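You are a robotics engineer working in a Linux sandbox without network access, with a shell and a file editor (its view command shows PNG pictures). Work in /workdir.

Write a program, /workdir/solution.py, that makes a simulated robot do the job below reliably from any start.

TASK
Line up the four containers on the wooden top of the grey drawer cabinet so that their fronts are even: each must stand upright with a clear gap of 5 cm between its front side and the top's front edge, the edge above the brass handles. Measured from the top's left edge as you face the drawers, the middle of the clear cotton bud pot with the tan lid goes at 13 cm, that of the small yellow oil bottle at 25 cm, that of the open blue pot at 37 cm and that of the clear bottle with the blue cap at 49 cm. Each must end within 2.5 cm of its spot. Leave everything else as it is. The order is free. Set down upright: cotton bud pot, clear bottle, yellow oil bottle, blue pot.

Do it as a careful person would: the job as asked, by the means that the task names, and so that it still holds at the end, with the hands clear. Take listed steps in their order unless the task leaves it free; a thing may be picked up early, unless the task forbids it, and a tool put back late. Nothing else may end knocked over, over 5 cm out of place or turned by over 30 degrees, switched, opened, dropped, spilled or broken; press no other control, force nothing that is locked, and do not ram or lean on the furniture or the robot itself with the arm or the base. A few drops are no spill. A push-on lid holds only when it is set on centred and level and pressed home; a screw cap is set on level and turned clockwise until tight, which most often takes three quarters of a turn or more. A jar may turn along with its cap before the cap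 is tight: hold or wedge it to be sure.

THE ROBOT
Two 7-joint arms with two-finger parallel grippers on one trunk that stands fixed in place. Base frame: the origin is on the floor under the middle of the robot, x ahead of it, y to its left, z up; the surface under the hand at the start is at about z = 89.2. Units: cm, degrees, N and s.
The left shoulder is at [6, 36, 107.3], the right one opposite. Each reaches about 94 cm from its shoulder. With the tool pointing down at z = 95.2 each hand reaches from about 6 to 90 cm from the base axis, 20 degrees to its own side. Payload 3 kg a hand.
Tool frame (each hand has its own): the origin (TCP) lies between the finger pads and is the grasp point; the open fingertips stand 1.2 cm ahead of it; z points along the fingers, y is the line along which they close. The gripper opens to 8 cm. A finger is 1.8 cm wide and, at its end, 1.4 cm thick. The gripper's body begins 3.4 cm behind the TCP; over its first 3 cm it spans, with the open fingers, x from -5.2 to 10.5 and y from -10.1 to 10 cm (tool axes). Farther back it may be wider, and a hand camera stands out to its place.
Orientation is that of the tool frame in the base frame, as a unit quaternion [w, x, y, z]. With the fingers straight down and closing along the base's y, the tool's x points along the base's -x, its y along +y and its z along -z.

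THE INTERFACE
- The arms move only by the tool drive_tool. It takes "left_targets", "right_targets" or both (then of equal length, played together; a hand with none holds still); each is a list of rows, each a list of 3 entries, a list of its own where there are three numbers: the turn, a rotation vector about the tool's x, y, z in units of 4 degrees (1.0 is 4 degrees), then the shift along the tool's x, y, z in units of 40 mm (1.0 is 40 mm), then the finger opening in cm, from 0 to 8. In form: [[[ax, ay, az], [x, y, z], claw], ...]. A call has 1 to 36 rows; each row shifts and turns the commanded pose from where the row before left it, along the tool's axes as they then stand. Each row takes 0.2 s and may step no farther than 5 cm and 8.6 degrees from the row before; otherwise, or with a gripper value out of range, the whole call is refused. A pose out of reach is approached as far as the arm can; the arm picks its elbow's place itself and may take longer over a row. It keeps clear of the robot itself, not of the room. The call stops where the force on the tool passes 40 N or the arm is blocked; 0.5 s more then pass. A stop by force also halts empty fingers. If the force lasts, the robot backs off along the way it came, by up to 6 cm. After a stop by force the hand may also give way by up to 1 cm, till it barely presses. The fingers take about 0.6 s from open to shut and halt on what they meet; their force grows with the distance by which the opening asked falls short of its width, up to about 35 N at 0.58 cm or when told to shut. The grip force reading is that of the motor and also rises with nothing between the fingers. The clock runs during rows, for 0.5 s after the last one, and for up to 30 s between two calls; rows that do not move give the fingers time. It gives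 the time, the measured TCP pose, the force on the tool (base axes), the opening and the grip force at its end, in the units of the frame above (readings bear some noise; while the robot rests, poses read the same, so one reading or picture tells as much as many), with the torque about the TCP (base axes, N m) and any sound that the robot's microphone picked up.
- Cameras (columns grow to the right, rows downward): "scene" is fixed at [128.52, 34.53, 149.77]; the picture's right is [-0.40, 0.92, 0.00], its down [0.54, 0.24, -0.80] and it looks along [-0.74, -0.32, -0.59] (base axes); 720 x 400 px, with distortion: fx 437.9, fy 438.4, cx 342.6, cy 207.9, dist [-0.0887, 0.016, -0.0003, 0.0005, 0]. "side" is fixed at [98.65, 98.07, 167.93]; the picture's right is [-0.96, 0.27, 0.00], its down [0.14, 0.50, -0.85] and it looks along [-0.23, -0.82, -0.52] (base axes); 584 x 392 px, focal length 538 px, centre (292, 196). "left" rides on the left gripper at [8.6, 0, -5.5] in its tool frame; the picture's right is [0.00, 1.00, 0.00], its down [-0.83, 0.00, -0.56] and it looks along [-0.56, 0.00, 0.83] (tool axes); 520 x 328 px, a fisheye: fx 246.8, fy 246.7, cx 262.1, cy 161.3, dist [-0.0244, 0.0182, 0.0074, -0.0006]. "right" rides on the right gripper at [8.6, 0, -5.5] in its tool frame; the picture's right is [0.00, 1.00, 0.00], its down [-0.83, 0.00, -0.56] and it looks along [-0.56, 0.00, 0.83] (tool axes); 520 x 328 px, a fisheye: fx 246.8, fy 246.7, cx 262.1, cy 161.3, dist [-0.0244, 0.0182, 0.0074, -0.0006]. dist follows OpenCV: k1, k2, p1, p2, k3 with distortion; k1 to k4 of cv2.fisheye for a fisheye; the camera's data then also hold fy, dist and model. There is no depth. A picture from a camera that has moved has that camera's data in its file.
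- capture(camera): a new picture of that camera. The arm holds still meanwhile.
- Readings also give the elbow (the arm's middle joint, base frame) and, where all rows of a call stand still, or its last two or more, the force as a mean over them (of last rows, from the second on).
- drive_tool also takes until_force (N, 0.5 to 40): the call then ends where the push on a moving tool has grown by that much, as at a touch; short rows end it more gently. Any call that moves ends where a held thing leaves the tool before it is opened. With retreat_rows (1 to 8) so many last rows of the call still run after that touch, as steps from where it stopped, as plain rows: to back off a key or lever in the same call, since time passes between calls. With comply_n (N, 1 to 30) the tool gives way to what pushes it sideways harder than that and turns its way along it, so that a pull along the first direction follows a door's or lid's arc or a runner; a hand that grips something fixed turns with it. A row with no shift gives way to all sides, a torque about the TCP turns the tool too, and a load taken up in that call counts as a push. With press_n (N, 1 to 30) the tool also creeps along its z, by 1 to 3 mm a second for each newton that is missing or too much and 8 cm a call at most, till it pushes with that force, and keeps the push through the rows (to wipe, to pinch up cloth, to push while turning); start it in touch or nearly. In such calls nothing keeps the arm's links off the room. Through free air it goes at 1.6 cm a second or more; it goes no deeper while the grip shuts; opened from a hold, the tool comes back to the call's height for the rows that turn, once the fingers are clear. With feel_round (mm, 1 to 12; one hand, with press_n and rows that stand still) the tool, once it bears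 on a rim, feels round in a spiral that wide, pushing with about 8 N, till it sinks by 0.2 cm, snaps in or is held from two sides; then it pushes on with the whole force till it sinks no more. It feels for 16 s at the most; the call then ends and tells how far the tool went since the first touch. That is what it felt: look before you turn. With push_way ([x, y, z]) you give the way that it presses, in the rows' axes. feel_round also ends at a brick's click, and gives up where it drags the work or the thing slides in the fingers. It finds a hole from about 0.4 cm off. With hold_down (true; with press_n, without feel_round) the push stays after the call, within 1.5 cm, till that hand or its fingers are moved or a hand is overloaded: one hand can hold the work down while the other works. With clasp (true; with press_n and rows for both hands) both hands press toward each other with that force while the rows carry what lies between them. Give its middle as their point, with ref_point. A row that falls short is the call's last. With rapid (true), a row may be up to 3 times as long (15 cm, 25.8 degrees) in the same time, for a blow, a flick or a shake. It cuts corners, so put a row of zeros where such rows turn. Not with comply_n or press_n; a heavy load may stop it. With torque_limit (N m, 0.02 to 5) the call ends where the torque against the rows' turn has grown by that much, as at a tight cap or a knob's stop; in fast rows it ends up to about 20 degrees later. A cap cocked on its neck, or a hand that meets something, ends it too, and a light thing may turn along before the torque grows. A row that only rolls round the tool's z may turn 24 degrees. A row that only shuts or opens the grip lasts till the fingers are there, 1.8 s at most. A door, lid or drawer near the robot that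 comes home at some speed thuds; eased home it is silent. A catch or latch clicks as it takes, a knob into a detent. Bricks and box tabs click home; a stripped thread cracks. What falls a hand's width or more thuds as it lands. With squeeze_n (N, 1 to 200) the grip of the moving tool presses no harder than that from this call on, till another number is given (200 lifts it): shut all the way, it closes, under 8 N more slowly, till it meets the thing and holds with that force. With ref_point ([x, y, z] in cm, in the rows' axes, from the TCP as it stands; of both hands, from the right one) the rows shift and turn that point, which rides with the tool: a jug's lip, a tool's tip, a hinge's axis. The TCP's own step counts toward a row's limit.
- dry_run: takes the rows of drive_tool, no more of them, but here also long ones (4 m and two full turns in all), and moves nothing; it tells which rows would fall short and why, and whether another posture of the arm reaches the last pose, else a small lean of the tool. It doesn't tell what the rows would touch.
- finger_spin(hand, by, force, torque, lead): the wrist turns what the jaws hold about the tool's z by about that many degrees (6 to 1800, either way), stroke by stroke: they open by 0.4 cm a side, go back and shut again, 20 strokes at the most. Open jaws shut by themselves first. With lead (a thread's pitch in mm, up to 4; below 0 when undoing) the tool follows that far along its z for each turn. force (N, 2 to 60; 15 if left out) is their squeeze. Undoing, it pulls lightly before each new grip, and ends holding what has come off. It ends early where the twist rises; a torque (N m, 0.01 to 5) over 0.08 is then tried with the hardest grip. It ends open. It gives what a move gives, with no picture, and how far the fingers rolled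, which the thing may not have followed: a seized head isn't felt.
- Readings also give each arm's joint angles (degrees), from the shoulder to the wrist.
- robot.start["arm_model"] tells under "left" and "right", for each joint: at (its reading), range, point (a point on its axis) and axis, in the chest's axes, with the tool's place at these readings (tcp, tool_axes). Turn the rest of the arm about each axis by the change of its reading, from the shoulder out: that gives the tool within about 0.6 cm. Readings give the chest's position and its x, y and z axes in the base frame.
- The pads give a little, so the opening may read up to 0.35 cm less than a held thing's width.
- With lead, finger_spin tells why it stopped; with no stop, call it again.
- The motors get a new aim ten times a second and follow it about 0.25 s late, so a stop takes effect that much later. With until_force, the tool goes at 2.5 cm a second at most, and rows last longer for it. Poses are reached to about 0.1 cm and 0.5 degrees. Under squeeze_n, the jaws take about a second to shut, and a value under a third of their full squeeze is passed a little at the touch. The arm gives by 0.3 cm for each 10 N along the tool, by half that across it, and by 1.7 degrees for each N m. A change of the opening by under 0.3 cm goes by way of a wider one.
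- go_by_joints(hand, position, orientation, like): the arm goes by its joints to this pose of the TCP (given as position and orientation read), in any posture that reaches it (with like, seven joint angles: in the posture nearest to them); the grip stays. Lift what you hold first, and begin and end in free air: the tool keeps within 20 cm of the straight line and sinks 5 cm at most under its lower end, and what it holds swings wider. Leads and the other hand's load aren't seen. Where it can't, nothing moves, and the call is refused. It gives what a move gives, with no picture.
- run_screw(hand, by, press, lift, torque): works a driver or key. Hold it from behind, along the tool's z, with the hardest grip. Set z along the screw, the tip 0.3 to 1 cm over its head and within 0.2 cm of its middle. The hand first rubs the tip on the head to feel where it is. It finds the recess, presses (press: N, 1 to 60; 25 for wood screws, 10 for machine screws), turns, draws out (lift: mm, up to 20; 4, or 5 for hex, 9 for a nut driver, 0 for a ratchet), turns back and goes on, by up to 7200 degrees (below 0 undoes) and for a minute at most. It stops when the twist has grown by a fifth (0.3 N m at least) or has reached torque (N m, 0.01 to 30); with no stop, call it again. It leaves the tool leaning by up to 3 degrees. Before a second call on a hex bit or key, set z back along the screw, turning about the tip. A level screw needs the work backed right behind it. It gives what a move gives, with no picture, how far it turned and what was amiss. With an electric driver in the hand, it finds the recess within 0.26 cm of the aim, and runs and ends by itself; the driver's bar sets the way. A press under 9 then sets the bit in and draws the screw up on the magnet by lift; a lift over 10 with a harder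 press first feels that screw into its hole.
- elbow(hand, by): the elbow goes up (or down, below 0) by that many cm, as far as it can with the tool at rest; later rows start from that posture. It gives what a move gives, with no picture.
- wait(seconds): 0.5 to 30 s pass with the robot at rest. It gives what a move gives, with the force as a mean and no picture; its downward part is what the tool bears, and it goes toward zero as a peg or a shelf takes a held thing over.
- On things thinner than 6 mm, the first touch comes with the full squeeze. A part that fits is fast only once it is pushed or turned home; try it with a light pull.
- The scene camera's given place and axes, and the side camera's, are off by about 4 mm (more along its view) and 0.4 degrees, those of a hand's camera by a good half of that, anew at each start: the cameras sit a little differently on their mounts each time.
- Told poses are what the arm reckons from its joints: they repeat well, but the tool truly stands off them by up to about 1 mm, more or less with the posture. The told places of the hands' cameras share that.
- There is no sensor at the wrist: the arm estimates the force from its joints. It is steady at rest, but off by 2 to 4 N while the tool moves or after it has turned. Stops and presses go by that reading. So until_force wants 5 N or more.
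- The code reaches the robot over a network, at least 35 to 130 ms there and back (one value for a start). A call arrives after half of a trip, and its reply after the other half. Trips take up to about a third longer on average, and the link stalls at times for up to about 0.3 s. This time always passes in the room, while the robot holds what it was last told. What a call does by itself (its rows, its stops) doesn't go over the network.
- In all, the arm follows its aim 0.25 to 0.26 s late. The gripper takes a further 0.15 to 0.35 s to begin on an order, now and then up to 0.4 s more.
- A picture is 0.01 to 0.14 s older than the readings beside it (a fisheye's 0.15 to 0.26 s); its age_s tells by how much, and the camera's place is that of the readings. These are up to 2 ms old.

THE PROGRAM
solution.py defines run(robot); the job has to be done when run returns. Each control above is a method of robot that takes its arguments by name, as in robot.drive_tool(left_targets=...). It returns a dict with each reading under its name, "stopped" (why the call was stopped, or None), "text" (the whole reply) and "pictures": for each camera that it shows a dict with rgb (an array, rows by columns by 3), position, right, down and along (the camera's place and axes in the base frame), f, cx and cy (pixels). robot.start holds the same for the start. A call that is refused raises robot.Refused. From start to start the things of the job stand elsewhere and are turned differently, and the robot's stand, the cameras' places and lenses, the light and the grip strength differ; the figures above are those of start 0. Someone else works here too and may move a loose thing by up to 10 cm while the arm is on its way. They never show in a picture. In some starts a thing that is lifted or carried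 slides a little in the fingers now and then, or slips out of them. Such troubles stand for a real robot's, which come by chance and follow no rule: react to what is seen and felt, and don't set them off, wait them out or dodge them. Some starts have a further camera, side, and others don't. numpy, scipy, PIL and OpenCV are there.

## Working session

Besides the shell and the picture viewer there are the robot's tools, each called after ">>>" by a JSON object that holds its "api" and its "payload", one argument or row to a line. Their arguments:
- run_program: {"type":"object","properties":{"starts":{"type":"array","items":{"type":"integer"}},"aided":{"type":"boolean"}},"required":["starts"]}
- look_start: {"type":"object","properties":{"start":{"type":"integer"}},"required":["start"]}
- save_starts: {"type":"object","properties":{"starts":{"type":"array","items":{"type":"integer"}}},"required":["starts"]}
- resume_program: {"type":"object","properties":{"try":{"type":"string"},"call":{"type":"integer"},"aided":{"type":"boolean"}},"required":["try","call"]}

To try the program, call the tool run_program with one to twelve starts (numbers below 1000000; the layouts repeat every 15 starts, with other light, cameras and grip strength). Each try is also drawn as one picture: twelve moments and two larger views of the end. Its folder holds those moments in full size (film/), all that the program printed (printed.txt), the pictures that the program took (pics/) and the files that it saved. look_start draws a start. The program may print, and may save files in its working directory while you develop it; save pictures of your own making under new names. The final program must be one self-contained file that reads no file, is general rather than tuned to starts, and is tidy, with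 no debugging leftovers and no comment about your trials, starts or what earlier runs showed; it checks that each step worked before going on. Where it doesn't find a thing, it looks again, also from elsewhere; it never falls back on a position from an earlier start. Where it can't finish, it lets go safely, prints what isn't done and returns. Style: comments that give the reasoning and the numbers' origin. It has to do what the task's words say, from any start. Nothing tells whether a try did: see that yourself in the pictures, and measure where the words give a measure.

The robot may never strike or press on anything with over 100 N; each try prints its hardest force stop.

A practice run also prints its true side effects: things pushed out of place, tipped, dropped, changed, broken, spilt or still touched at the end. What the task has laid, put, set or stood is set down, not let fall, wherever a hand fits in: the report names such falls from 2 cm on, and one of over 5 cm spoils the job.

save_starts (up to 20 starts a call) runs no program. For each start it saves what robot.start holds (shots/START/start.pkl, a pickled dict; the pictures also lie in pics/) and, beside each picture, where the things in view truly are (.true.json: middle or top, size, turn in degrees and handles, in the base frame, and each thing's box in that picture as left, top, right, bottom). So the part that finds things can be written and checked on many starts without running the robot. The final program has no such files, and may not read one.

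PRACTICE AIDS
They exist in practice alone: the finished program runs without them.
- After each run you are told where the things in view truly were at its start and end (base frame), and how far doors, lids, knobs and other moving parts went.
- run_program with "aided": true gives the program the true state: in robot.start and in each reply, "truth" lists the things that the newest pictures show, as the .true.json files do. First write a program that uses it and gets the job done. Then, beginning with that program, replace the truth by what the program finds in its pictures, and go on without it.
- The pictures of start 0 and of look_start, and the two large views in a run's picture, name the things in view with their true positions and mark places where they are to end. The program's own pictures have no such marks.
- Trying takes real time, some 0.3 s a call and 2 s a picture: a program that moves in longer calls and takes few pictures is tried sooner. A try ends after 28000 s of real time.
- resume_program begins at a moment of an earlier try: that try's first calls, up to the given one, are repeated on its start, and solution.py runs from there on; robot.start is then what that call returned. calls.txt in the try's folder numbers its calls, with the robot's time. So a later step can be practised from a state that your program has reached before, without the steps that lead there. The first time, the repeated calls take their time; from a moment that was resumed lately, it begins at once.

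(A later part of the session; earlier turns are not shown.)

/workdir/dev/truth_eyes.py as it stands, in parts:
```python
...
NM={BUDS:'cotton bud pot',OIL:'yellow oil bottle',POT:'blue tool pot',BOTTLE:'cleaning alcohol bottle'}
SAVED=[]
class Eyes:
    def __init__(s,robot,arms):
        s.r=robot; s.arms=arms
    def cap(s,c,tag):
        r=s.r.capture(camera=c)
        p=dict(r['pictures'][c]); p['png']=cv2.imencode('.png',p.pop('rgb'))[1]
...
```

>>> {"api": "run_program", "payload": {
  "starts": [3],
  "aided": true
}}

```text
start 3: the program ran to its end; ended at 136 s after 105 calls; force stops 0; side effects: none; picture: runs/004_start3/film.png
truly, at the start (base frame, cm): cotton bud pot middle [93.1, 8.3, 93.9], turned -144.0 degrees; spares cabinet top middle [85.4, -7.6, 88.1], turned -45.0 degrees; cleaning alcohol bottle middle [64.6, -20.1, 96.0], turned -145.0 degrees; yellow oil bottle middle [76.1, 6.4, 92.2], turned -155.0 degrees; blue tool pot middle [81.0, -12.4, 93.5], turned 18.0 degrees; cap middle [64.6, -20.1, 102.1], turned -145.0 degrees; top right parts cabinet drawer middle [90.8, -31.3, 112.5], slid to 0.0 (shut 0.0, open 12.5); middle right parts cabinet drawer middle [90.8, -31.3, 102.7], slid to 0.0 (shut 0.0, open 12.5); top middle parts cabinet drawer middle [99.9, -22.1, 112.5], slid to 0.0 (shut 0.0, open 12.5); bottom right parts cabinet drawer middle [90.8, -31.3, 93.0], slid to 0.0 (shut 0.0, open 12.5); middle middle parts cabinet drawer middle [99.9, -22.1, 102.7], slid to 0.0 (shut 0.0, open 12.5)
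truly, at the end (base frame, cm): cotton bud pot middle [83.8, 19.4, 93.9], turned -133.0 degrees; spares cabinet top middle [85.4, -7.6, 88.1], turned -45.0 degrees; cleaning alcohol bottle middle [58.1, -5.8, 96.0], turned -145.0 degrees; yellow oil bottle middle [73.4, 12.7, 92.2], turned -155.0 degrees; blue tool pot middle [66.7, 2.6, 93.5], turned 38.0 degrees; cap middle [58.1, -5.8, 102.1], turned -145.0 degrees
truly, parts that move: top right parts cabinet drawer slides from 0 (shut) to 125 (open) mm: 0 at the start, 0 to 0 on the way, 0 at the end; middle right parts cabinet drawer slides from 0 (shut) to 125 (open) mm: 0 at the start, 0 to 0 on the way, 0 at the end; top middle parts cabinet drawer slides from 0 (shut) to 125 (open) mm: 0 at the start, 0 to 0 on the way, 0 at the end; bottom right parts cabinet drawer slides from 0 (shut) to 125 (open) mm: 0 at the start, 0 to 0 on the way, 0 at the end; middle middle parts cabinet drawer slides from 0 (shut) to 125 (open) mm: 0 at the start, 0 to 0 on the way, 0 at the end; top spares cabinet drawer slides from 0 (shut) to 475 (open) mm: 0 at the start, 0 to 0 on the way, 0 at the end; top left parts cabinet drawer slides from 0 (shut) to 125 (open) mm: 0 at the start, 0 to 0 on the way, 0 at the end; middle left parts cabinet drawer slides from 0 (shut) to 125 (open) mm: 0 at the start, 0 to 0 on the way, 0 at the end
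 
  t105.9 right 2 {} [64.51, -20.07, 105.89] w 7.5 0.1 F [-0.7, 0.7, 1.0] q [13, 11, 2, 107, 0, 63, -5]  
  t108.4 right 9 {'until_force': 7.0} [64.63, -20.12, 102.18] w 7.5 0.1 F [-1.1, 0.1, -1.0] q [13, 13, 2, 109, -1, 58, -4]  
  t110.6 right 3 {'squeeze_n': 35.0} [64.61, -20.1, 102.17] w 4.51 34.3 F [-0.4, 0.4, -1.1] q [13, 13, 2, 110, -1, 58, -4]  
  t112.1 right 4 {} [64.6, -20.15, 103.59] w 4.51 34.7 F [-0.4, -0.6, -4.7] q [13, 12, 2, 108, -1, 60, -4]  
        truth cleaning alcohol bottle [64.6, -20.1, 96.0] -> [64.6, -20.1, 97.4] tilt 0 yaw -145.0
        truth cap [64.6, -20.1, 102.1] -> [64.6, -20.1, 103.5] tilt 0 yaw -145.0
  t115.0 right 11 {} [58.08, -5.77, 103.65] w 4.51 34.8 F [-1.0, -1.5, -3.4] q [22, 11, 9, 109, -2, 60, 11]  
        truth cleaning alcohol bottle [64.6, -20.1, 97.4] -> [58.0, -5.7, 97.5] tilt 1 yaw -145.0
        truth cap [64.6, -20.1, 103.5] -> [58.1, -5.7, 103.5] tilt 1 yaw -145.0
  t117.1 right 7 {'until_force': 7.0} [58.21, -5.88, 102.19] w 4.51 34.9 F [0.6, 2.9, -0.1] q [22, 12, 9, 110, -2, 58, 11]  
        truth cleaning alcohol bottle [58.0, -5.7, 97.5] -> [58.2, -5.8, 96.0] tilt 0 yaw -145.0
        truth cap [58.1, -5.7, 103.5] -> [58.2, -5.9, 102.1] tilt 1 yaw -145.0
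  t118.7 right 3 {} [58.21, -5.9, 102.09] w 7.51 0.1 F [1.3, 1.5, 0.0] q [22, 12, 9, 111, -2, 57, 11]  
        truth cleaning alcohol bottle [58.2, -5.8, 96.0] -> [58.1, -5.8, 96.0] tilt 0 yaw -145.0
        truth cap [58.2, -5.9, 102.1] -> [58.1, -5.8, 102.1] tilt 0 yaw -145.0
  t120.2 right 5 {} [58.17, -5.92, 105.81] w 7.51 0.1 F [0.9, 1.8, -1.1] q [22, 10, 9, 108, -2, 62, 11]  
  t121.5 right 3 {} [58.17, -5.91, 105.79] w 7.51 0.0 F [1.0, 1.9, -1.2] q [22, 10, 9, 108, -2, 62, 11]  
  t122.5 right 2 {} [58.23, -5.88, 107.6] w 7.51 0.1 F [0.8, 2.4, -0.7] q [22, 9, 9, 106, -1, 65, 11]  
  t125.3 right 11 {} [42.91, -34.0, 126.06] w 8.01 0.1 F [1.5, 1.6, -0.8] q [16, -45, -13, 135, 2, 72, -34]  
  t127.8 left 8 {} [73.97, 19.16, 124.13] w 8.01 0.0 F [-4.6, -0.3, -1.8] q [14, 39, -1, 35, 0, 105, -36]  
  t130.3 left 8 {} [54.06, 33.03, 125.96] w 8.01 0.0 F [-1.6, 0.0, -1.2] q [6, -22, -7, 118, 14, 71, -54]  
  t133.3 right 8 {} [64.12, -16.05, 124.14] w 8.01 0.0 F [0.1, 1.4, -0.3] q [21, 11, -2, 79, 0, 90, -12]  
  t136.3 right 8 {} [43.0, -33.83, 125.98] w 8.01 0.0 F [-0.1, -0.7, -0.8] q [16, -45, -13, 135, 2, 72, -34]  
RESULT {'cotton bud pot': [0.0, 0.1], 'yellow oil bottle': [0.1, -0.0], 'blue pot': [0.0, 0.0], 'clear bottle': [0.0, -0.1]}
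```

```bash
cd /workdir; grep -v "truth cap" runs/004_start3/printed.txt | sed -n 7,62p | cut -c1-170; python3 - <<'E'
s=open('dev/truth_eyes.py').read()
s=s.replace("SAVED=[]\n","SAVED=[]\nimport builtins\ndef print(*a):\n    with open('log.txt','a') as f: builtins.print(*a,file=f)\n    if a[0] in ('RESULT','stuck'): builtins.print(*a)\n")
open('dev/truth_eyes.py','w').write(s)
E
cat src/a_head.py src/c_plan.py src/d_arms.py src/e_job.py dev/truth_eyes.py > solution.py
```

```text
MOVE yellow oil bottle left 0.0 [-20. -20.] 0.3
  t23.6 left 11 {} [76.14, 6.57, 107.69] w 5.0 0.1 F [-2.1, 0.8, 0.8] q [20, 45, 5, 50, -4, 85, 4]  
  t26.4 left 7 {} [76.04, 6.24, 97.68] w 5.0 0.0 F [-1.5, -0.2, 0.4] q [20, 46, 6, 64, -4, 70, 4]  
  t29.5 left 12 {'until_force': 7.0} [76.15, 6.44, 92.26] w 5.0 0.1 F [-0.4, 0.5, -0.5] q [20, 49, 5, 67, -4, 64, 5]  
  t32.2 left 3 {'squeeze_n': 20.0} [76.15, 6.43, 92.29] w 2.35 19.4 F [-0.5, 0.6, -0.4] q [20, 48, 5, 67, -4, 64, 5]  
        truth yellow oil bottle [76.1, 6.4, 92.2] -> [76.1, 6.5, 92.2] tilt 0 yaw -155.0
  t33.9 left 5 {} [76.15, 6.46, 93.76] w 2.35 19.8 F [-2.0, -0.7, -1.2] q [19, 48, 5, 66, -4, 66, 5]  
        truth yellow oil bottle [76.1, 6.5, 92.2] -> [76.1, 6.5, 93.7] tilt 1 yaw -155.0
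  t35.8 left 6 {} [73.47, 12.77, 93.79] w 2.35 18.7 F [-1.3, -1.2, 0.0] q [15, 37, 5, 85, -3, 59, 1]  
        truth yellow oil bottle [76.1, 6.5, 93.7] -> [73.4, 12.8, 93.7] tilt 0 yaw -155.0
  t37.9 left 7 {'until_force': 7.0} [73.47, 12.75, 92.28] w 2.35 19.2 F [0.4, 0.7, -0.6] q [15, 38, 5, 86, -4, 56, 1]  
        truth yellow oil bottle [73.4, 12.8, 93.7] -> [73.4, 12.8, 92.2] tilt 0 yaw -155.0
  t39.5 left 3 {} [73.47, 12.74, 92.28] w 5.03 0.1 F [0.3, 0.9, 0.0] q [15, 38, 5, 86, -4, 56, 1]  
        truth yellow oil bottle [73.4, 12.8, 92.2] -> [73.4, 12.7, 92.2] tilt 0 yaw -155.0
  t41.4 left 7 {} [73.45, 12.7, 97.66] w 5.03 0.1 F [0.8, 1.1, -1.2] q [15, 34, 5, 83, -3, 62, 0]  
  t42.7 left 3 {} [73.45, 12.7, 97.63] w 5.03 0.0 F [1.2, 0.9, -0.8] q [15, 34, 5, 83, -3, 62, 0]  
  t44.5 left 6 {} [73.45, 12.76, 107.65] w 5.03 0.1 F [0.9, 1.2, -1.6] q [15, 31, 6, 74, -3, 75, 0]  
  t47.0 left 10 {} [54.03, 32.86, 126.05] w 8.01 0.0 F [-0.3, 0.3, 1.8] q [4, -22, -5, 118, 14, 71, -53]  
MOVE cotton bud pot left 45.0 [-20. -10.] 5.1
  t50.4 left 10 {} [79.8, 13.0, 111.24] w 8.01 0.0 F [3.4, 1.0, 0.7] q [18, 22, -1, 100, 9, 12, -10]  
  t53.7 left 13 {} [92.69, 8.53, 101.19] w 8.01 0.0 F [1.7, -0.5, 1.1] q [18, 59, -2, 53, 7, 23, -6]  
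  t56.1 left 9 {'until_force': 7.0} [92.67, 8.43, 97.73] w 8.01 0.0 F [1.3, 0.1, -0.6] q [18, 62, -1, 52, 6, 21, -7]  
  t58.0 left 3 {'squeeze_n': 30.0} [92.67, 8.43, 97.71] w 7.31 26.4 F [1.1, -0.3, -0.2] q [18, 62, -1, 52, 6, 21, -7]  
        truth cotton bud pot [93.1, 8.3, 93.9] -> [93.1, 8.3, 94.0] tilt 0 yaw -144.0
  t59.5 left 4 {} [92.66, 8.48, 99.14] w 7.31 25.9 F [0.0, 0.5, -1.4] q [18, 61, -1, 53, 6, 21, -7]  
        truth cotton bud pot [93.1, 8.3, 94.0] -> [93.2, 8.3, 95.4] tilt 1 yaw -144.0
  t62.8 left 13 {} [83.25, 19.55, 99.23] w 7.31 25.5 F [1.3, 2.2, -0.3] q [20, 35, -8, 99, 11, 1, -6]  
        truth cotton bud pot [93.2, 8.3, 95.4] -> [83.7, 19.5, 95.5] tilt 0 yaw -133.0
        truth cotton bud pot [83.7, 19.5, 95.5] -> [83.7, 19.5, 95.4] tilt 0 yaw -133.0
  t65.0 left 7 {'until_force': 7.0} [83.29, 19.5, 97.72] w 7.31 26.3 F [-0.2, -1.5, 4.0] q [19, 37, -6, 99, 12, -1, -6]  
        truth cotton bud pot [83.7, 19.5, 95.4] -> [83.8, 19.4, 94.0] tilt 0 yaw -133.0
  t67.0 left 3 {} [83.29, 19.5, 97.72] w 8.01 0.0 F [0.0, -2.0, 0.5] q [19, 37, -6, 99, 12, 0, -6]  
        truth cotton bud pot [83.8, 19.4, 94.0] -> [83.8, 19.4, 93.9] tilt 0 yaw -133.0
  t68.6 left 5 {} [83.27, 19.49, 101.05] w 8.01 0.0 F [1.7, -2.8, -0.6] q [20, 34, -8, 99, 11, 3, -5]  
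  t69.9 left 3 {} [83.27, 19.49, 101.01] w 8.01 0.0 F [1.5, -3.2, -0.4] q [20, 34, -8, 99, 11, 3, -5]  
  t71.9 left 7 {} [83.27, 19.55, 111.21] w 8.01 0.0 F [0.3, -1.6, -0.4] q [23, 26, -12, 96, 8, 14, -3]  
  t74.5 left 10 {} [54.01, 33.1, 126.03] w 8.01 0.0 F [-2.7, -1.0, -1.5] q [8, -22, -8, 118, 13, 71, -53]  
MOVE blue pot right 10.0 [-10.  10.] 1.7
  t78.0 right 13 {} [78.51, -11.77, 107.82] w 8.01 0.0 F [-1.3, -1.6, -0.2] q [15, 37, 6, 67, -10, 69, 34]  
  t80.1 right 7 {} [80.88, -12.38, 100.12] w 8.01 0.1 F [0.2, 0.0, 2.1] q [15, 44, 6, 66, -10, 62, 32]  
  t82.8 right 10 {'until_force': 7.0} [80.82, -12.36, 95.77] w 8.01 0.0 F [1.0, -1.4, -1.7] q [15, 46, 6, 70, -10, 57, 33]  
  t84.8 right 3 {'squeeze_n': 30.0} [80.82, -12.36, 95.77] w 6.94 26.7 F [1.1, -1.7, -1.9] q [15, 46, 6, 70, -10, 56, 33]  
        truth blue tool pot [81.0, -12.4, 93.5] -> [81.0, -12.3, 93.5] tilt 0 yaw 18.0
  t86.3 right 4 {} [80.83, -12.38, 97.21] w 6.94 27.5 F [0.5, -0.2, -3.1] q [15, 45, 6, 69, -10, 58, 33]  
        truth blue tool pot [81.0, -12.3, 93.5] -> [81.0, -12.4, 94.9] tilt 0 yaw 18.0
  t90.2 right 16 {} [66.68, 2.69, 97.17] w 6.94 27.2 F [1.5, -1.8, -1.9] q [24, 32, 12, 92, -14, 49, 31]  
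        truth blue tool pot [81.0, -12.4, 94.9] -> [66.8, 2.7, 94.9] tilt 1 yaw 38.0
        truth blue tool pot [66.8, 2.7, 94.9] -> [66.8, 2.7, 94.8] tilt 1 yaw 38.0
  t92.3 right 7 {'until_force': 7.0} [66.59, 2.55, 95.77] w 6.94 26.5 F [-2.3, 0.1, 3.9] q [23, 32, 12, 93, -14, 47, 31]  
        truth blue tool pot [66.8, 2.7, 94.8] -> [66.7, 2.6, 93.5] tilt 0 yaw 38.0
  t94.3 right 3 {} [66.59, 2.55, 95.77] w 8.01 0.1 F [-1.9, 0.5, 0.9] q [23, 32, 12, 93, -14, 47, 31]  
  t96.0 right 6 {} [66.59, 2.54, 100.15] w 8.01 0.0 F [-1.1, 0.9, 0.1] q [23, 29, 12, 91, -12, 52, 30]  
  t97.3 right 3 {} [66.58, 2.54, 100.12] w 8.01 0.0 F [-1.3, 0.9, 0.2] q [23, 29, 12, 91, -12, 52, 30]  
  t98.9 right 5 {} [66.54, 2.55, 107.79] w 8.01 0.1 F [-2.0, 0.5, 0.4] q [23, 26, 13, 85, -11, 61, 29]  
  t102.1 right 13 {} [43.0, -34.01, 125.94] w 8.01 0.1 F [-1.5, 1.1, -0.5] q [12, -44, -10, 135, 5, 73, -38]  
MOVE clear bottle right 0.0 [20. 20.] 0.6
```

>>> {"api": "run_program", "payload": {
  "starts": [0,1,2,4,5,6,7,8,9,10,11,12],
  "aided": true
}}

```text
start 0: the program ran to its end; ended at 137 s after 105 calls; force stops 0; side effects: none; picture: runs/005_start0/film.png
truly, at the start (base frame, cm): cotton bud pot middle [93.8, 15.2, 93.9], turned 41.0 degrees; spares cabinet top middle [85.4, -7.6, 88.1], turned -45.0 degrees; cleaning alcohol bottle middle [67.4, -2.0, 96.0], turned 176.0 degrees; yellow oil bottle middle [77.4, 2.7, 92.2], turned 101.0 degrees; blue tool pot middle [80.0, -5.3, 93.5], turned -157.0 degrees; cap middle [67.4, -2.0, 102.1], turned 176.0 degrees; top right parts cabinet drawer middle [90.8, -31.2, 112.5], slid to 0.0 (shut 0.0, open 12.5); middle right parts cabinet drawer middle [90.8, -31.2, 102.7], slid to 0.0 (shut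 0.0, open 12.5); top middle parts cabinet drawer middle [99.9, -22.1, 112.5], slid to 0.0 (shut 0.0, open 12.5); bottom right parts cabinet drawer middle [90.8, -31.2, 93.0], slid to 0.0 (shut 0.0, open 12.5)
truly, at the end (base frame, cm): cotton bud pot middle [84.4, 19.3, 93.9], turned 36.0 degrees; spares cabinet top middle [85.4, -7.6, 88.1], turned -45.0 degrees; cleaning alcohol bottle middle [58.2, -5.8, 96.0], turned 176.0 degrees; yellow oil bottle middle [73.5, 12.7, 92.2], turned 141.0 degrees; blue tool pot middle [66.7, 2.5, 93.5], turned 152.0 degrees; cap middle [58.2, -5.8, 102.1], turned 176.0 degrees
truly, parts that move: top right parts cabinet drawer slides from 0 (shut) to 125 (open) mm: 0 at the start, 0 to 0 on the way, 0 at the end; middle right parts cabinet drawer slides from 0 (shut) to 125 (open) mm: 0 at the start, 0 to 0 on the way, 0 at the end; top middle parts cabinet drawer slides from 0 (shut) to 125 (open) mm: 0 at the start, 0 to 0 on the way, 0 at the end; bottom right parts cabinet drawer slides from 0 (shut) to 125 (open) mm: 0 at the start, 0 to 0 on the way, 0 at the end; middle middle parts cabinet drawer slides from 0 (shut) to 125 (open) mm: 0 at the start, 0 to 0 on the way, 0 at the end; top spares cabinet drawer slides from 0 (shut) to 475 (open) mm: 0 at the start, 0 to 0 on the way, 0 at the end; bottom middle parts cabinet drawer slides from 0 (shut) to 125 (open) mm: 0 at the start, 0 to 0 on the way, 0 at the end; top left parts cabinet drawer slides from 0 (shut) to 125 (open) mm: 0 at the start, 0 to 0 on the way, 0 at the end
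RESULT {'cotton bud pot': [-0.3, 0.6], 'yellow oil bottle': [0.1, 0.0], 'blue pot': [0.1, 0.1], 'clear bottle': [-0.0, -0.0]}

start 1: the program ran to its end; ended at 146 s after 115 calls; force stops 0; side effects: none; picture: runs/005_start1/film.png
truly, at the start (base frame, cm): cotton bud pot middle [89.7, 10.7, 93.9], turned -136.0 degrees; spares cabinet top middle [78.3, -7.6, 88.1], turned -45.0 degrees; cleaning alcohol bottle middle [57.8, -16.5, 96.0], turned 5.0 degrees; yellow oil bottle middle [80.0, 5.7, 92.2], turned -160.0 degrees; blue tool pot middle [72.7, -13.6, 93.5], turned 18.0 degrees; cap middle [57.8, -16.5, 102.1], turned 5.0 degrees; top right parts cabinet drawer middle [83.7, -31.3, 112.5], slid to 0.0 (shut 0.0, open 12.5); middle right parts cabinet drawer middle [83.7, -31.3, 102.7], slid to 0.0 (shut 0.0, open 12.5); top middle parts cabinet drawer middle [92.8, -22.1, 112.5], slid to 0.0 (shut 0.0, open 12.5); bottom right parts cabinet drawer middle [83.7, -31.3, 93.0], slid to 0.0 (shut 0.0, open 12.5); middle middle parts cabinet drawer middle [92.8, -22.1, 102.7], slid to 0.0 (shut 0.0, open 12.5)
truly, at the end (base frame, cm): cotton bud pot middle [76.8, 19.4, 93.9], turned -117.0 degrees; spares cabinet top middle [78.3, -7.6, 88.1], turned -45.0 degrees; cleaning alcohol bottle middle [51.2, -5.8, 96.0], turned 5.0 degrees; yellow oil bottle middle [66.3, 12.6, 92.2], turned -171.0 degrees; blue tool pot middle [59.5, 2.7, 93.5], turned 38.0 degrees; cap middle [51.2, -5.8, 102.1], turned 5.0 degrees; top right parts cabinet drawer middle [83.7, -31.3, 112.5], slid to 0.0 (shut 0.0, open 12.5)
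truly, parts that move: top right parts cabinet drawer slides from 0 (shut) to 125 (open) mm: 0 at the start, 0 to 0 on the way, 0 at the end; middle right parts cabinet drawer slides from 0 (shut) to 125 (open) mm: 0 at the start, 0 to 0 on the way, 0 at the end; top middle parts cabinet drawer slides from 0 (shut) to 125 (open) mm: 0 at the start, 0 to 0 on the way, 0 at the end; bottom right parts cabinet drawer slides from 0 (shut) to 125 (open) mm: 0 at the start, 0 to 0 on the way, 0 at the end; middle middle parts cabinet drawer slides from 0 (shut) to 125 (open) mm: 0 at the start, 0 to 0 on the way, 0 at the end; top spares cabinet drawer slides from 0 (shut) to 475 (open) mm: 0 at the start, 0 to 0 on the way, 0 at the end; top left parts cabinet drawer slides from 0 (shut) to 125 (open) mm: 0 at the start, 0 to 0 on the way, 0 at the end; middle left parts cabinet drawer slides from 0 (shut) to 125 (open) mm: 0 at the start, 0 to 0 on the way, 0 at the end
RESULT {'cotton bud pot': [-0.0, 0.1], 'yellow oil bottle': [0.2, 0.0], 'blue pot': [0.0, -0.1], 'clear bottle': [-0.1, 0.1]}

start 2: the program ran to its end; ended at 128 s after 93 calls; force stops 0; side effects: none; picture: runs/005_start2/film.png
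truly, at the start (base frame, cm): cotton bud pot middle [85.7, -3.5, 93.9], turned -50.0 degrees; spares cabinet top middle [81.9, -11.1, 88.1], turned -45.0 degrees; cleaning alcohol bottle middle [58.6, -19.2, 96.0], turned 51.0 degrees; yellow oil bottle middle [74.0, 2.3, 92.2], turned -118.0 degrees; blue tool pot middle [76.1, -20.1, 93.5], turned 8.0 degrees; cap middle [58.6, -19.2, 102.1], turned 51.0 degrees; top right parts cabinet drawer middle [87.3, -34.8, 112.5], slid to 0.0 (shut 0.0, open 12.5); middle right parts cabinet drawer middle [87.3, -34.8, 102.7], slid to 0.0 (shut 0.0, open 12.5); top middle parts cabinet drawer middle [96.4, -25.6, 112.5], slid to 0.0 (shut 0.0, open 12.5); bottom right parts cabinet drawer middle [87.3, -34.8, 93.0], slid to 0.0 (shut 0.0, open 12.5)
truly, at the end (base frame, cm): cotton bud pot middle [92.8, -9.4, 94.0], turned -53.0 degrees; spares cabinet top middle [81.9, -11.1, 88.1], turned -45.0 degrees; cleaning alcohol bottle middle [54.6, -9.3, 96.0], turned 51.0 degrees; yellow oil bottle middle [70.0, 9.3, 92.2], turned -118.0 degrees; blue tool pot middle [63.2, -0.9, 93.5], turned 29.0 degrees; cap middle [54.6, -9.3, 102.1], turned 51.0 degrees
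truly, parts that move: top right parts cabinet drawer slides from 0 (shut) to 125 (open) mm: 0 at the start, 0 to 0 on the way, 0 at the end; middle right parts cabinet drawer slides from 0 (shut) to 125 (open) mm: 0 at the start, 0 to 0 on the way, 0 at the end; top middle parts cabinet drawer slides from 0 (shut) to 125 (open) mm: 0 at the start, 0 to 0 on the way, 0 at the end; bottom right parts cabinet drawer slides from 0 (shut) to 125 (open) mm: 0 at the start, 0 to 0 on the way, 0 at the end; middle middle parts cabinet drawer slides from 0 (shut) to 125 (open) mm: 0 at the start, 0 to 0 on the way, 0 at the end; top spares cabinet drawer slides from 0 (shut) to 475 (open) mm: 0 at the start, 0 to 0 on the way, 0 at the end; top left parts cabinet drawer slides from 0 (shut) to 125 (open) mm: 0 at the start, 0 to 0 on the way, 0 at the end; middle left parts cabinet drawer slides from 0 (shut) to 125 (open) mm: 0 at the start, 0 to 0 on the way, 0 at the end
stuck
RESULT {'cotton bud pot': [9.1, 26.8], 'yellow oil bottle': [-0.0, -0.0], 'blue pot': [0.0, 0.0], 'clear bottle': [0.0, -0.1]}

start 4: the program ran to its end; ended at 143 s after 115 calls; force stops 0; side effects: none; picture: runs/005_start4/film.png
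truly, at the start (base frame, cm): cotton bud pot middle [86.6, 15.4, 93.9], turned -26.0 degrees; spares cabinet top middle [78.4, -7.6, 88.1], turned -45.0 degrees; cleaning alcohol bottle middle [57.1, -0.8, 96.0], turned -173.0 degrees; yellow oil bottle middle [73.7, 6.0, 92.2], turned -138.0 degrees; blue tool pot middle [70.4, -11.1, 93.5], turned 140.0 degrees; cap middle [57.1, -0.8, 102.1], turned -173.0 degrees; top right parts cabinet drawer middle [83.7, -31.2, 112.5], slid to 0.0 (shut 0.0, open 12.5); middle right parts cabinet drawer middle [83.7, -31.2, 102.7], slid to 0.0 (shut 0.0, open 12.5); top middle parts cabinet drawer middle [92.9, -22.1, 112.5], slid to 0.0 (shut 0.0, open 12.5); middle middle parts cabinet drawer middle [92.9, -22.1, 102.7], slid to 0.0 (shut 0.0, open 12.5); bottom right parts cabinet drawer middle [83.7, -31.2, 93.0], slid to 0.0 (shut 0.0, open 12.5); bottom middle parts cabinet drawer middle [92.9, -22.1, 93.0], slid to 0.0 (shut 0.0, open 12.5); top left parts cabinet drawer middle [102.0, -13.0, 112.5], slid to 0.0 (shut 0.0, open 12.5); top spares cabinet drawer middle [72.5, -1.7, 77.9], slid to 0.0 (shut 0.0, open 47.5)
truly, at the end (base frame, cm): cotton bud pot middle [76.8, 19.4, 93.9], turned -26.0 degrees; spares cabinet top middle [78.4, -7.6, 88.1], turned -45.0 degrees; cleaning alcohol bottle middle [51.3, -5.8, 96.0], turned -173.0 degrees; yellow oil bottle middle [66.5, 12.7, 92.2], turned -138.0 degrees; blue tool pot middle [59.8, 2.6, 93.5], turned 80.0 degrees; cap middle [51.3, -5.8, 102.1], turned -173.0 degrees; top right parts cabinet drawer middle [83.7, -31.2, 112.5], slid to 0.0 (shut 0.0, open 12.5)
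truly, parts that move: top right parts cabinet drawer slides from 0 (shut) to 125 (open) mm: 0 at the start, 0 to 0 on the way, 0 at the end; middle right parts cabinet drawer slides from 0 (shut) to 125 (open) mm: 0 at the start, 0 to 0 on the way, 0 at the end; top middle parts cabinet drawer slides from 0 (shut) to 125 (open) mm: 0 at the start, 0 to 0 on the way, 0 at the end; middle middle parts cabinet drawer slides from 0 (shut) to 125 (open) mm: 0 at the start, 0 to 0 on the way, 0 at the end; bottom right parts cabinet drawer slides from 0 (shut) to 125 (open) mm: 0 at the start, 0 to 0 on the way, 0 at the end; bottom middle parts cabinet drawer slides from 0 (shut) to 125 (open) mm: 0 at the start, 0 to 0 on the way, 0 at the end; top left parts cabinet drawer slides from 0 (shut) to 125 (open) mm: 0 at the start, 0 to 0 on the way, 0 at the end; top spares cabinet drawer slides from 0 (shut) to 475 (open) mm: 0 at the start, 0 to 0 on the way, 0 at the end
RESULT {'cotton bud pot': [0.0, 0.1], 'yellow oil bottle': [0.1, 0.0], 'blue pot': [-0.1, 0.1], 'clear bottle': [-0.1, 0.1]}

start 5: the program ran to its end; ended at 125 s after 105 calls; force stops 0; side effects: none; picture: runs/005_start5/film.png
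truly, at the start (base frame, cm): cotton bud pot middle [77.4, 10.0, 93.9], turned -64.0 degrees; spares cabinet top middle [74.8, -4.1, 88.1], turned -45.0 degrees; cleaning alcohol bottle middle [49.4, -11.7, 96.0], turned -165.0 degrees; yellow oil bottle middle [67.0, 8.1, 92.2], turned 86.0 degrees; blue tool pot middle [69.4, -6.5, 93.5], turned -159.0 degrees; cap middle [49.4, -11.7, 102.1], turned -165.0 degrees; top right parts cabinet drawer middle [80.2, -27.7, 112.5], slid to 0.0 (shut 0.0, open 12.5); middle right parts cabinet drawer middle [80.2, -27.7, 102.7], slid to 0.0 (shut 0.0, open 12.5); top middle parts cabinet drawer middle [89.3, -18.6, 112.5], slid to 0.0 (shut 0.0, open 12.5); bottom right parts cabinet drawer middle [80.2, -27.7, 93.0], slid to 0.0 (shut 0.0, open 12.5); middle middle parts cabinet drawer middle [89.3, -18.6, 102.7], slid to 0.0 (shut 0.0, open 12.5); bottom middle parts cabinet drawer middle [89.3, -18.6, 93.0], slid to 0.0 (shut 0.0, open 12.5); top left parts cabinet drawer middle [98.5, -9.4, 112.5], slid to 0.0 (shut 0.0, open 12.5); middle left parts cabinet drawer middle [98.5, -9.4, 102.7], slid to 0.0 (shut 0.0, open 12.5)
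truly, at the end (base frame, cm): cotton bud pot middle [73.2, 23.0, 93.9], turned -63.0 degrees; spares cabinet top middle [74.8, -4.1, 88.1], turned -45.0 degrees; cleaning alcohol bottle middle [47.6, -2.3, 96.0], turned -165.0 degrees; yellow oil bottle middle [63.0, 16.3, 92.2], turned 85.0 degrees; blue tool pot middle [56.2, 6.1, 93.5], turned -159.0 degrees; cap middle [47.6, -2.3, 102.1], turned -165.0 degrees; top right parts cabinet drawer middle [80.2, -27.7, 112.5], slid to 0.0 (shut 0.0, open 12.5); middle right parts cabinet drawer middle [80.2, -27.7, 102.7], slid to 0.0 (shut 0.0, open 12.5)
truly, parts that move: top right parts cabinet drawer slides from 0 (shut) to 125 (open) mm: 0 at the start, 0 to 0 on the way, 0 at the end; middle right parts cabinet drawer slides from 0 (shut) to 125 (open) mm: 0 at the start, 0 to 0 on the way, 0 at the end; top middle parts cabinet drawer slides from 0 (shut) to 125 (open) mm: 0 at the start, 0 to 0 on the way, 0 at the end; bottom right parts cabinet drawer slides from 0 (shut) to 125 (open) mm: 0 at the start, 0 to 0 on the way, 0 at the end; middle middle parts cabinet drawer slides from 0 (shut) to 125 (open) mm: 0 at the start, 0 to 0 on the way, 0 at the end; bottom middle parts cabinet drawer slides from 0 (shut) to 125 (open) mm: 0 at the start, 0 to 0 on the way, 0 at the end; top left parts cabinet drawer slides from 0 (shut) to 125 (open) mm: 0 at the start, 0 to 0 on the way, 0 at the end; middle left parts cabinet drawer slides from 0 (shut) to 125 (open) mm: 0 at the start, 0 to 0 on the way, 0 at the end
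RESULT {'cotton bud pot': [-0.0, 0.0], 'yellow oil bottle': [-0.1, 0.0], 'blue pot': [-0.1, 0.1], 'clear bottle': [-0.0, -0.0]}

start 6: the program ran to its end; ended at 127 s after 105 calls; force stops 0; side effects: none; picture: runs/005_start6/film.png
truly, at the start (base frame, cm): cotton bud pot middle [78.8, 10.7, 93.9], turned 156.0 degrees; spares cabinet top middle [78.3, -7.6, 88.1], turned -45.0 degrees; cleaning alcohol bottle middle [61.3, -2.6, 96.0], turned 136.0 degrees; yellow oil bottle middle [71.2, 3.0, 92.2], turned 165.0 degrees; blue tool pot middle [78.7, -11.8, 93.5], turned 151.0 degrees; top right parts cabinet drawer middle [83.7, -31.3, 112.5], slid to 0.0 (shut 0.0, open 12.5); cap middle [61.3, -2.6, 102.1], turned 136.0 degrees; middle right parts cabinet drawer middle [83.7, -31.3, 102.7], slid to 0.0 (shut 0.0, open 12.5); top middle parts cabinet drawer middle [92.8, -22.1, 112.5], slid to 0.0 (shut 0.0, open 12.5); middle middle parts cabinet drawer middle [92.8, -22.1, 102.7], slid to 0.0 (shut 0.0, open 12.5); bottom right parts cabinet drawer middle [83.7, -31.3, 93.0], slid to 0.0 (shut 0.0, open 12.5); bottom middle parts cabinet drawer middle [92.8, -22.1, 93.0], slid to 0.0 (shut 0.0, open 12.5); top left parts cabinet drawer middle [102.0, -13.0, 112.5], slid to 0.0 (shut 0.0, open 12.5); middle left parts cabinet drawer middle [102.0, -13.0, 102.7], slid to 0.0 (shut 0.0, open 12.5)
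truly, at the end (base frame, cm): cotton bud pot middle [76.7, 19.5, 93.9], turned 156.0 degrees; spares cabinet top middle [78.3, -7.6, 88.1], turned -45.0 degrees; cleaning alcohol bottle middle [51.2, -5.9, 96.0], turned 136.0 degrees; yellow oil bottle middle [66.4, 12.8, 92.2], turned -175.0 degrees; blue tool pot middle [59.6, 2.7, 93.5], turned -169.0 degrees; cap middle [51.2, -5.9, 102.1], turned 136.0 degrees; top right parts cabinet drawer middle [83.7, -31.3, 112.5], slid to 0.0 (shut 0.0, open 12.5)
truly, parts that move: top right parts cabinet drawer slides from 0 (shut) to 125 (open) mm: 0 at the start, 0 to 0 on the way, 0 at the end; middle right parts cabinet drawer slides from 0 (shut) to 125 (open) mm: 0 at the start, 0 to 0 on the way, 0 at the end; top middle parts cabinet drawer slides from 0 (shut) to 125 (open) mm: 0 at the start, 0 to 0 on the way, 0 at the end; middle middle parts cabinet drawer slides from 0 (shut) to 125 (open) mm: 0 at the start, 0 to 0 on the way, 0 at the end; bottom right parts cabinet drawer slides from 0 (shut) to 125 (open) mm: 0 at the start, 0 to 0 on the way, 0 at the end; bottom middle parts cabinet drawer slides from 0 (shut) to 125 (open) mm: 0 at the start, 0 to 0 on the way, 0 at the end; top left parts cabinet drawer slides from 0 (shut) to 125 (open) mm: 0 at the start, 0 to 0 on the way, 0 at the end; middle left parts cabinet drawer slides from 0 (shut) to 125 (open) mm: 0 at the start, 0 to 0 on the way, 0 at the end
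RESULT {'cotton bud pot': [-0.0, 0.0], 'yellow oil bottle': [-0.0, -0.0], 'blue pot': [-0.1, -0.1], 'clear bottle': [-0.0, 0.1]}

start 7: the program ran to its end; ended at 129 s after 105 calls; force stops 0; side effects: none; picture: runs/005_start7/film.png
truly, at the start (base frame, cm): cotton bud pot middle [72.1, 7.8, 93.9], turned -67.0 degrees; spares cabinet top middle [81.9, -11.1, 88.1], turned -45.0 degrees; cleaning alcohol bottle middle [56.4, -21.5, 96.0], turned -178.0 degrees; yellow oil bottle middle [78.7, -4.0, 92.2], turned -28.0 degrees; blue tool pot middle [74.5, -10.9, 93.5], turned 154.0 degrees; cap middle [56.4, -21.5, 102.1], turned -178.0 degrees; top right parts cabinet drawer middle [87.3, -34.8, 112.5], slid to 0.0 (shut 0.0, open 12.5); middle right parts cabinet drawer middle [87.3, -34.8, 102.7], slid to 0.0 (shut 0.0, open 12.5); top middle parts cabinet drawer middle [96.4, -25.6, 112.5], slid to 0.0 (shut 0.0, open 12.5)
truly, at the end (base frame, cm): cotton bud pot middle [80.3, 15.9, 93.9], turned -67.0 degrees; spares cabinet top middle [81.9, -11.1, 88.1], turned -45.0 degrees; cleaning alcohol bottle middle [54.7, -9.5, 96.0], turned -177.0 degrees; yellow oil bottle middle [70.0, 9.3, 92.2], turned 43.0 degrees; blue tool pot middle [63.6, -0.6, 93.5], turned 158.0 degrees; cap middle [54.6, -9.5, 102.1], turned -177.0 degrees
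truly, parts that move: top right parts cabinet drawer slides from 0 (shut) to 125 (open) mm: 0 at the start, 0 to 0 on the way, 0 at the end; middle right parts cabinet drawer slides from 0 (shut) to 125 (open) mm: 0 at the start, 0 to 0 on the way, 0 at the end; top middle parts cabinet drawer slides from 0 (shut) to 125 (open) mm: 0 at the start, 0 to 0 on the way, 0 at the end; middle middle parts cabinet drawer slides from 0 (shut) to 125 (open) mm: 0 at the start, 0 to 0 on the way, 0 at the end; bottom right parts cabinet drawer slides from 0 (shut) to 125 (open) mm: 0 at the start, 0 to 0 on the way, 0 at the end; top spares cabinet drawer slides from 0 (shut) to 475 (open) mm: 0 at the start, 0 to 0 on the way, 0 at the end; top left parts cabinet drawer slides from 0 (shut) to 125 (open) mm: 0 at the start, 0 to 0 on the way, 0 at the end; middle left parts cabinet drawer slides from 0 (shut) to 125 (open) mm: 0 at the start, 0 to 0 on the way, 0 at the end
RESULT {'cotton bud pot': [0.0, 0.1], 'yellow oil bottle': [-0.0, -0.0], 'blue pot': [-0.5, 0.1], 'clear bottle': [0.1, 0.1]}

start 8: the program ran to its end; ended at 135 s after 105 calls; force stops 0; side effects: none; picture: runs/005_start8/film.png
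truly, at the start (base frame, cm): cotton bud pot middle [87.8, 2.8, 93.9], turned 20.0 degrees; spares cabinet top middle [81.9, -11.2, 88.1], turned -45.0 degrees; cleaning alcohol bottle middle [64.8, -3.5, 96.0], turned 55.0 degrees; yellow oil bottle middle [81.0, -4.5, 92.2], turned -159.0 degrees; blue tool pot middle [79.1, -14.3, 93.5], turned 115.0 degrees; cap middle [64.8, -3.5, 102.1], turned 55.0 degrees; top right parts cabinet drawer middle [87.2, -34.8, 112.5], slid to 0.0 (shut 0.0, open 12.5); middle right parts cabinet drawer middle [87.2, -34.8, 102.7], slid to 0.0 (shut 0.0, open 12.5); top middle parts cabinet drawer middle [96.4, -25.7, 112.5], slid to 0.0 (shut 0.0, open 12.5); middle middle parts cabinet drawer middle [96.4, -25.7, 102.7], slid to 0.0 (shut 0.0, open 12.5); bottom right parts cabinet drawer middle [87.2, -34.8, 93.0], slid to 0.0 (shut 0.0, open 12.5); bottom middle parts cabinet drawer middle [96.4, -25.7, 93.0], slid to 0.0 (shut 0.0, open 12.5)
truly, at the end (base frame, cm): cotton bud pot middle [80.2, 16.0, 93.9], turned 30.0 degrees; spares cabinet top middle [81.9, -11.2, 88.1], turned -45.0 degrees; cleaning alcohol bottle middle [54.8, -9.4, 96.0], turned 55.0 degrees; yellow oil bottle middle [69.9, 9.2, 92.2], turned -109.0 degrees; blue tool pot middle [63.1, -1.0, 93.5], turned 136.0 degrees; cap middle [54.8, -9.4, 102.1], turned 55.0 degrees
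truly, parts that move: top right parts cabinet drawer slides from 0 (shut) to 125 (open) mm: 0 at the start, 0 to 0 on the way, 0 at the end; middle right parts cabinet drawer slides from 0 (shut) to 125 (open) mm: 0 at the start, 0 to 0 on the way, 0 at the end; top middle parts cabinet drawer slides from 0 (shut) to 125 (open) mm: 0 at the start, 0 to 0 on the way, 0 at the end; middle middle parts cabinet drawer slides from 0 (shut) to 125 (open) mm: 0 at the start, 0 to 0 on the way, 0 at the end; bottom right parts cabinet drawer slides from 0 (shut) to 125 (open) mm: 0 at the start, 0 to 0 on the way, 0 at the end; bottom middle parts cabinet drawer slides from 0 (shut) to 125 (open) mm: 0 at the start, 0 to 0 on the way, 0 at the end; top spares cabinet drawer slides from 0 (shut) to 475 (open) mm: 0 at the start, 0 to 0 on the way, 0 at the end; middle left parts cabinet drawer slides from 0 (shut) to 125 (open) mm: 0 at the start, 0 to 0 on the way, 0 at the end
RESULT {'cotton bud pot': [-0.0, -0.1], 'yellow oil bottle': [0.1, -0.1], 'blue pot': [0.1, -0.1], 'clear bottle': [-0.1, 0.1]}

start 9: the program ran to its end; ended at 139 s after 115 calls; force stops 0; side effects: none; picture: runs/005_start9/film.png
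truly, at the start (base frame, cm): cotton bud pot middle [84.8, 7.0, 93.9], turned 19.0 degrees; spares cabinet top middle [78.4, -7.6, 88.1], turned -45.0 degrees; cleaning alcohol bottle middle [60.7, -15.6, 96.0], turned -146.0 degrees; yellow oil bottle middle [73.0, 8.4, 92.2], turned -140.0 degrees; blue tool pot middle [73.1, -12.4, 93.5], turned -71.0 degrees; cap middle [60.7, -15.6, 102.1], turned -146.0 degrees; top right parts cabinet drawer middle [83.7, -31.2, 112.5], slid to 0.0 (shut 0.0, open 12.5); middle right parts cabinet drawer middle [83.7, -31.2, 102.7], slid to 0.0 (shut 0.0, open 12.5); top middle parts cabinet drawer middle [92.9, -22.1, 112.5], slid to 0.0 (shut 0.0, open 12.5); bottom right parts cabinet drawer middle [83.7, -31.2, 93.0], slid to 0.0 (shut 0.0, open 12.5)
truly, at the end (base frame, cm): cotton bud pot middle [76.8, 19.5, 93.9], turned 19.0 degrees; spares cabinet top middle [78.4, -7.6, 88.1], turned -45.0 degrees; cleaning alcohol bottle middle [51.3, -5.8, 96.0], turned -146.0 degrees; yellow oil bottle middle [66.5, 12.7, 92.2], turned -140.0 degrees; blue tool pot middle [59.8, 2.6, 93.5], turned -11.0 degrees; cap middle [51.3, -5.8, 102.1], turned -146.0 degrees; top right parts cabinet drawer middle [83.7, -31.2, 112.5], slid to 0.0 (shut 0.0, open 12.5)
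truly, parts that move: top right parts cabinet drawer slides from 0 (shut) to 125 (open) mm: 0 at the start, 0 to 0 on the way, 0 at the end; middle right parts cabinet drawer slides from 0 (shut) to 125 (open) mm: 0 at the start, 0 to 0 on the way, 0 at the end; top middle parts cabinet drawer slides from 0 (shut) to 125 (open) mm: 0 at the start, 0 to 0 on the way, 0 at the end; bottom right parts cabinet drawer slides from 0 (shut) to 125 (open) mm: 0 at the start, 0 to 0 on the way, 0 at the end; middle middle parts cabinet drawer slides from 0 (shut) to 125 (open) mm: 0 at the start, 0 to 0 on the way, 0 at the end; top spares cabinet drawer slides from 0 (shut) to 475 (open) mm: 0 at the start, 0 to 0 on the way, 0 at the end; top left parts cabinet drawer slides from 0 (shut) to 125 (open) mm: 0 at the start, 0 to 0 on the way, 0 at the end; middle left parts cabinet drawer slides from 0 (shut) to 125 (open) mm: 0 at the start, 0 to 0 on the way, 0 at the end
RESULT {'cotton bud pot': [-0.0, 0.0], 'yellow oil bottle': [0.1, 0.0], 'blue pot': [-0.1, 0.1], 'clear bottle': [-0.1, 0.1]}

start 10: the program ran to its end; ended at 138 s after 105 calls; force stops 0; side effects: none; picture: runs/005_start10/film.png
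truly, at the start (base frame, cm): cotton bud pot middle [85.3, 13.3, 93.9], turned 37.0 degrees; spares cabinet top middle [78.4, -7.6, 88.1], turned -45.0 degrees; cleaning alcohol bottle middle [60.7, -14.0, 96.0], turned -60.0 degrees; yellow oil bottle middle [85.3, 0.8, 92.2], turned -46.0 degrees; blue tool pot middle [77.4, -12.4, 93.5], turned -104.0 degrees; cap middle [60.7, -14.0, 102.1], turned -60.0 degrees; top right parts cabinet drawer middle [83.7, -31.2, 112.5], slid to 0.0 (shut 0.0, open 12.5); middle right parts cabinet drawer middle [83.7, -31.2, 102.7], slid to 0.0 (shut 0.0, open 12.5); top middle parts cabinet drawer middle [92.9, -22.1, 112.5], slid to 0.0 (shut 0.0, open 12.5); bottom right parts cabinet drawer middle [83.7, -31.2, 93.0], slid to 0.0 (shut 0.0, open 12.5); middle middle parts cabinet drawer middle [92.9, -22.1, 102.7], slid to 0.0 (shut 0.0, open 12.5)
truly, at the end (base frame, cm): cotton bud pot middle [76.8, 19.5, 93.9], turned 36.0 degrees; spares cabinet top middle [78.4, -7.6, 88.1], turned -45.0 degrees; cleaning alcohol bottle middle [51.2, -5.8, 96.0], turned -60.0 degrees; yellow oil bottle middle [66.6, 12.7, 92.2], turned -6.0 degrees; blue tool pot middle [59.8, 2.8, 93.5], turned -24.0 degrees; cap middle [51.2, -5.8, 102.1], turned -60.0 degrees; top right parts cabinet drawer middle [83.7, -31.2, 112.5], slid to 0.0 (shut 0.0, open 12.5)
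truly, parts that move: top right parts cabinet drawer slides from 0 (shut) to 125 (open) mm: 0 at the start, 0 to 0 on the way, 0 at the end; middle right parts cabinet drawer slides from 0 (shut) to 125 (open) mm: 0 at the start, 0 to 0 on the way, 0 at the end; top middle parts cabinet drawer slides from 0 (shut) to 125 (open) mm: 0 at the start, 0 to 0 on the way, 0 at the end; bottom right parts cabinet drawer slides from 0 (shut) to 125 (open) mm: 0 at the start, 0 to 0 on the way, 0 at the end; middle middle parts cabinet drawer slides from 0 (shut) to 125 (open) mm: 0 at the start, 0 to 0 on the way, 0 at the end; top left parts cabinet drawer slides from 0 (shut) to 125 (open) mm: 0 at the start, 0 to 0 on the way, 0 at the end; middle left parts cabinet drawer slides from 0 (shut) to 125 (open) mm: 0 at the start, 0 to 0 on the way, 0 at the end; top spares cabinet drawer slides from 0 (shut) to 475 (open) mm: 0 at the start, 0 to 0 on the way, 0 at the end
RESULT {'cotton bud pot': [-0.0, 0.0], 'yellow oil bottle': [-0.0, 0.1], 'blue pot': [-0.2, -0.1], 'clear bottle': [-0.0, -0.0]}

start 11: the program ran to its end; ended at 138 s after 105 calls; force stops 0; side effects: none; picture: runs/005_start11/film.png
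truly, at the start (base frame, cm): cotton bud pot middle [92.3, 15.5, 93.9], turned -156.0 degrees; spares cabinet top middle [78.4, -7.6, 88.1], turned -45.0 degrees; cleaning alcohol bottle middle [59.9, -3.4, 96.0], turned -2.0 degrees; yellow oil bottle middle [82.0, 4.7, 92.2], turned -6.0 degrees; blue tool pot middle [74.5, -10.1, 93.5], turned 13.0 degrees; cap middle [59.9, -3.4, 102.1], turned -2.0 degrees; top right parts cabinet drawer middle [83.7, -31.2, 112.5], slid to 0.0 (shut 0.0, open 12.5); middle right parts cabinet drawer middle [83.7, -31.2, 102.7], slid to 0.0 (shut 0.0, open 12.5)
truly, at the end (base frame, cm): cotton bud pot middle [76.8, 19.6, 93.9], turned -156.0 degrees; spares cabinet top middle [78.4, -7.6, 88.1], turned -45.0 degrees; cleaning alcohol bottle middle [51.2, -5.7, 96.0], turned -2.0 degrees; yellow oil bottle middle [66.5, 12.7, 92.2], turned -86.0 degrees; blue tool pot middle [59.7, 2.6, 93.5], turned -28.0 degrees; cap middle [51.2, -5.7, 102.1], turned -2.0 degrees; top right parts cabinet drawer middle [83.7, -31.2, 112.5], slid to 0.0 (shut 0.0, open 12.5)
truly, parts that move: top right parts cabinet drawer slides from 0 (shut) to 125 (open) mm: 0 at the start, 0 to 0 on the way, 0 at the end; middle right parts cabinet drawer slides from 0 (shut) to 125 (open) mm: 0 at the start, 0 to 0 on the way, 0 at the end; top middle parts cabinet drawer slides from 0 (shut) to 125 (open) mm: 0 at the start, 0 to 0 on the way, 0 at the end; middle middle parts cabinet drawer slides from 0 (shut) to 125 (open) mm: 0 at the start, 0 to 0 on the way, 0 at the end; bottom right parts cabinet drawer slides from 0 (shut) to 125 (open) mm: 0 at the start, 0 to 0 on the way, 0 at the end; top spares cabinet drawer slides from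 0 (shut) to 475 (open) mm: 0 at the start, 0 to 0 on the way, 0 at the end; bottom middle parts cabinet drawer slides from 0 (shut) to 125 (open) mm: 0 at the start, 0 to 0 on the way, 0 at the end; middle left parts cabinet drawer slides from 0 (shut) to 125 (open) mm: 0 at the start, 0 to 0 on the way, 0 at the end
RESULT {'cotton bud pot': [-0.1, -0.1], 'yellow oil bottle': [0.1, 0.0], 'blue pot': [0.0, 0.0], 'clear bottle': [-0.1, -0.1]}

start 12: the program ran to its end; ended at 135 s after 105 calls; force stops 0; side effects: none; picture: runs/005_start12/film.png
truly, at the start (base frame, cm): cotton bud pot middle [88.9, 14.7, 93.9], turned 148.0 degrees; spares cabinet top middle [85.4, -7.6, 88.1], turned -45.0 degrees; cleaning alcohol bottle middle [64.3, -12.1, 96.0], turned 114.0 degrees; yellow oil bottle middle [76.0, 5.1, 92.2], turned -93.0 degrees; blue tool pot middle [77.3, -7.5, 93.5], turned -142.0 degrees; cap middle [64.3, -12.1, 102.1], turned 114.0 degrees; top right parts cabinet drawer middle [90.8, -31.2, 112.5], slid to 0.0 (shut 0.0, open 12.5); middle right parts cabinet drawer middle [90.8, -31.2, 102.7], slid to 0.0 (shut 0.0, open 12.5); top middle parts cabinet drawer middle [99.9, -22.1, 112.5], slid to 0.0 (shut 0.0, open 12.5); bottom right parts cabinet drawer middle [90.8, -31.2, 93.0], slid to 0.0 (shut 0.0, open 12.5); middle middle parts cabinet drawer middle [99.9, -22.1, 102.7], slid to 0.0 (shut 0.0, open 12.5)
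truly, at the end (base frame, cm): cotton bud pot middle [83.8, 19.5, 93.9], turned 148.0 degrees; spares cabinet top middle [85.4, -7.6, 88.1], turned -45.0 degrees; cleaning alcohol bottle middle [58.2, -5.9, 96.0], turned 114.0 degrees; yellow oil bottle middle [73.5, 12.8, 92.2], turned -83.0 degrees; blue tool pot middle [66.6, 2.6, 93.5], turned -82.0 degrees; cap middle [58.2, -5.9, 102.1], turned 114.0 degrees
truly, parts that move: top right parts cabinet drawer slides from 0 (shut) to 125 (open) mm: 0 at the start, 0 to 0 on the way, 0 at the end; middle right parts cabinet drawer slides from 0 (shut) to 125 (open) mm: 0 at the start, 0 to 0 on the way, 0 at the end; top middle parts cabinet drawer slides from 0 (shut) to 125 (open) mm: 0 at the start, 0 to 0 on the way, 0 at the end; bottom right parts cabinet drawer slides from 0 (shut) to 125 (open) mm: 0 at the start, 0 to 0 on the way, 0 at the end; middle middle parts cabinet drawer slides from 0 (shut) to 125 (open) mm: 0 at the start, 0 to 0 on the way, 0 at the end; top spares cabinet drawer slides from 0 (shut) to 475 (open) mm: 0 at the start, 0 to 0 on the way, 0 at the end; second spares cabinet drawer slides from 0 (shut) to 475 (open) mm: 0 at the start, 0 to 0 on the way, 0 at the end; bottom middle parts cabinet drawer slides from 0 (shut) to 125 (open) mm: 0 at the start, 0 to 0 on the way, 0 at the end
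RESULT {'cotton bud pot': [-0.0, 0.0], 'yellow oil bottle': [-0.0, -0.0], 'blue pot': [0.1, -0.1], 'clear bottle': [0.0, 0.1]}
```

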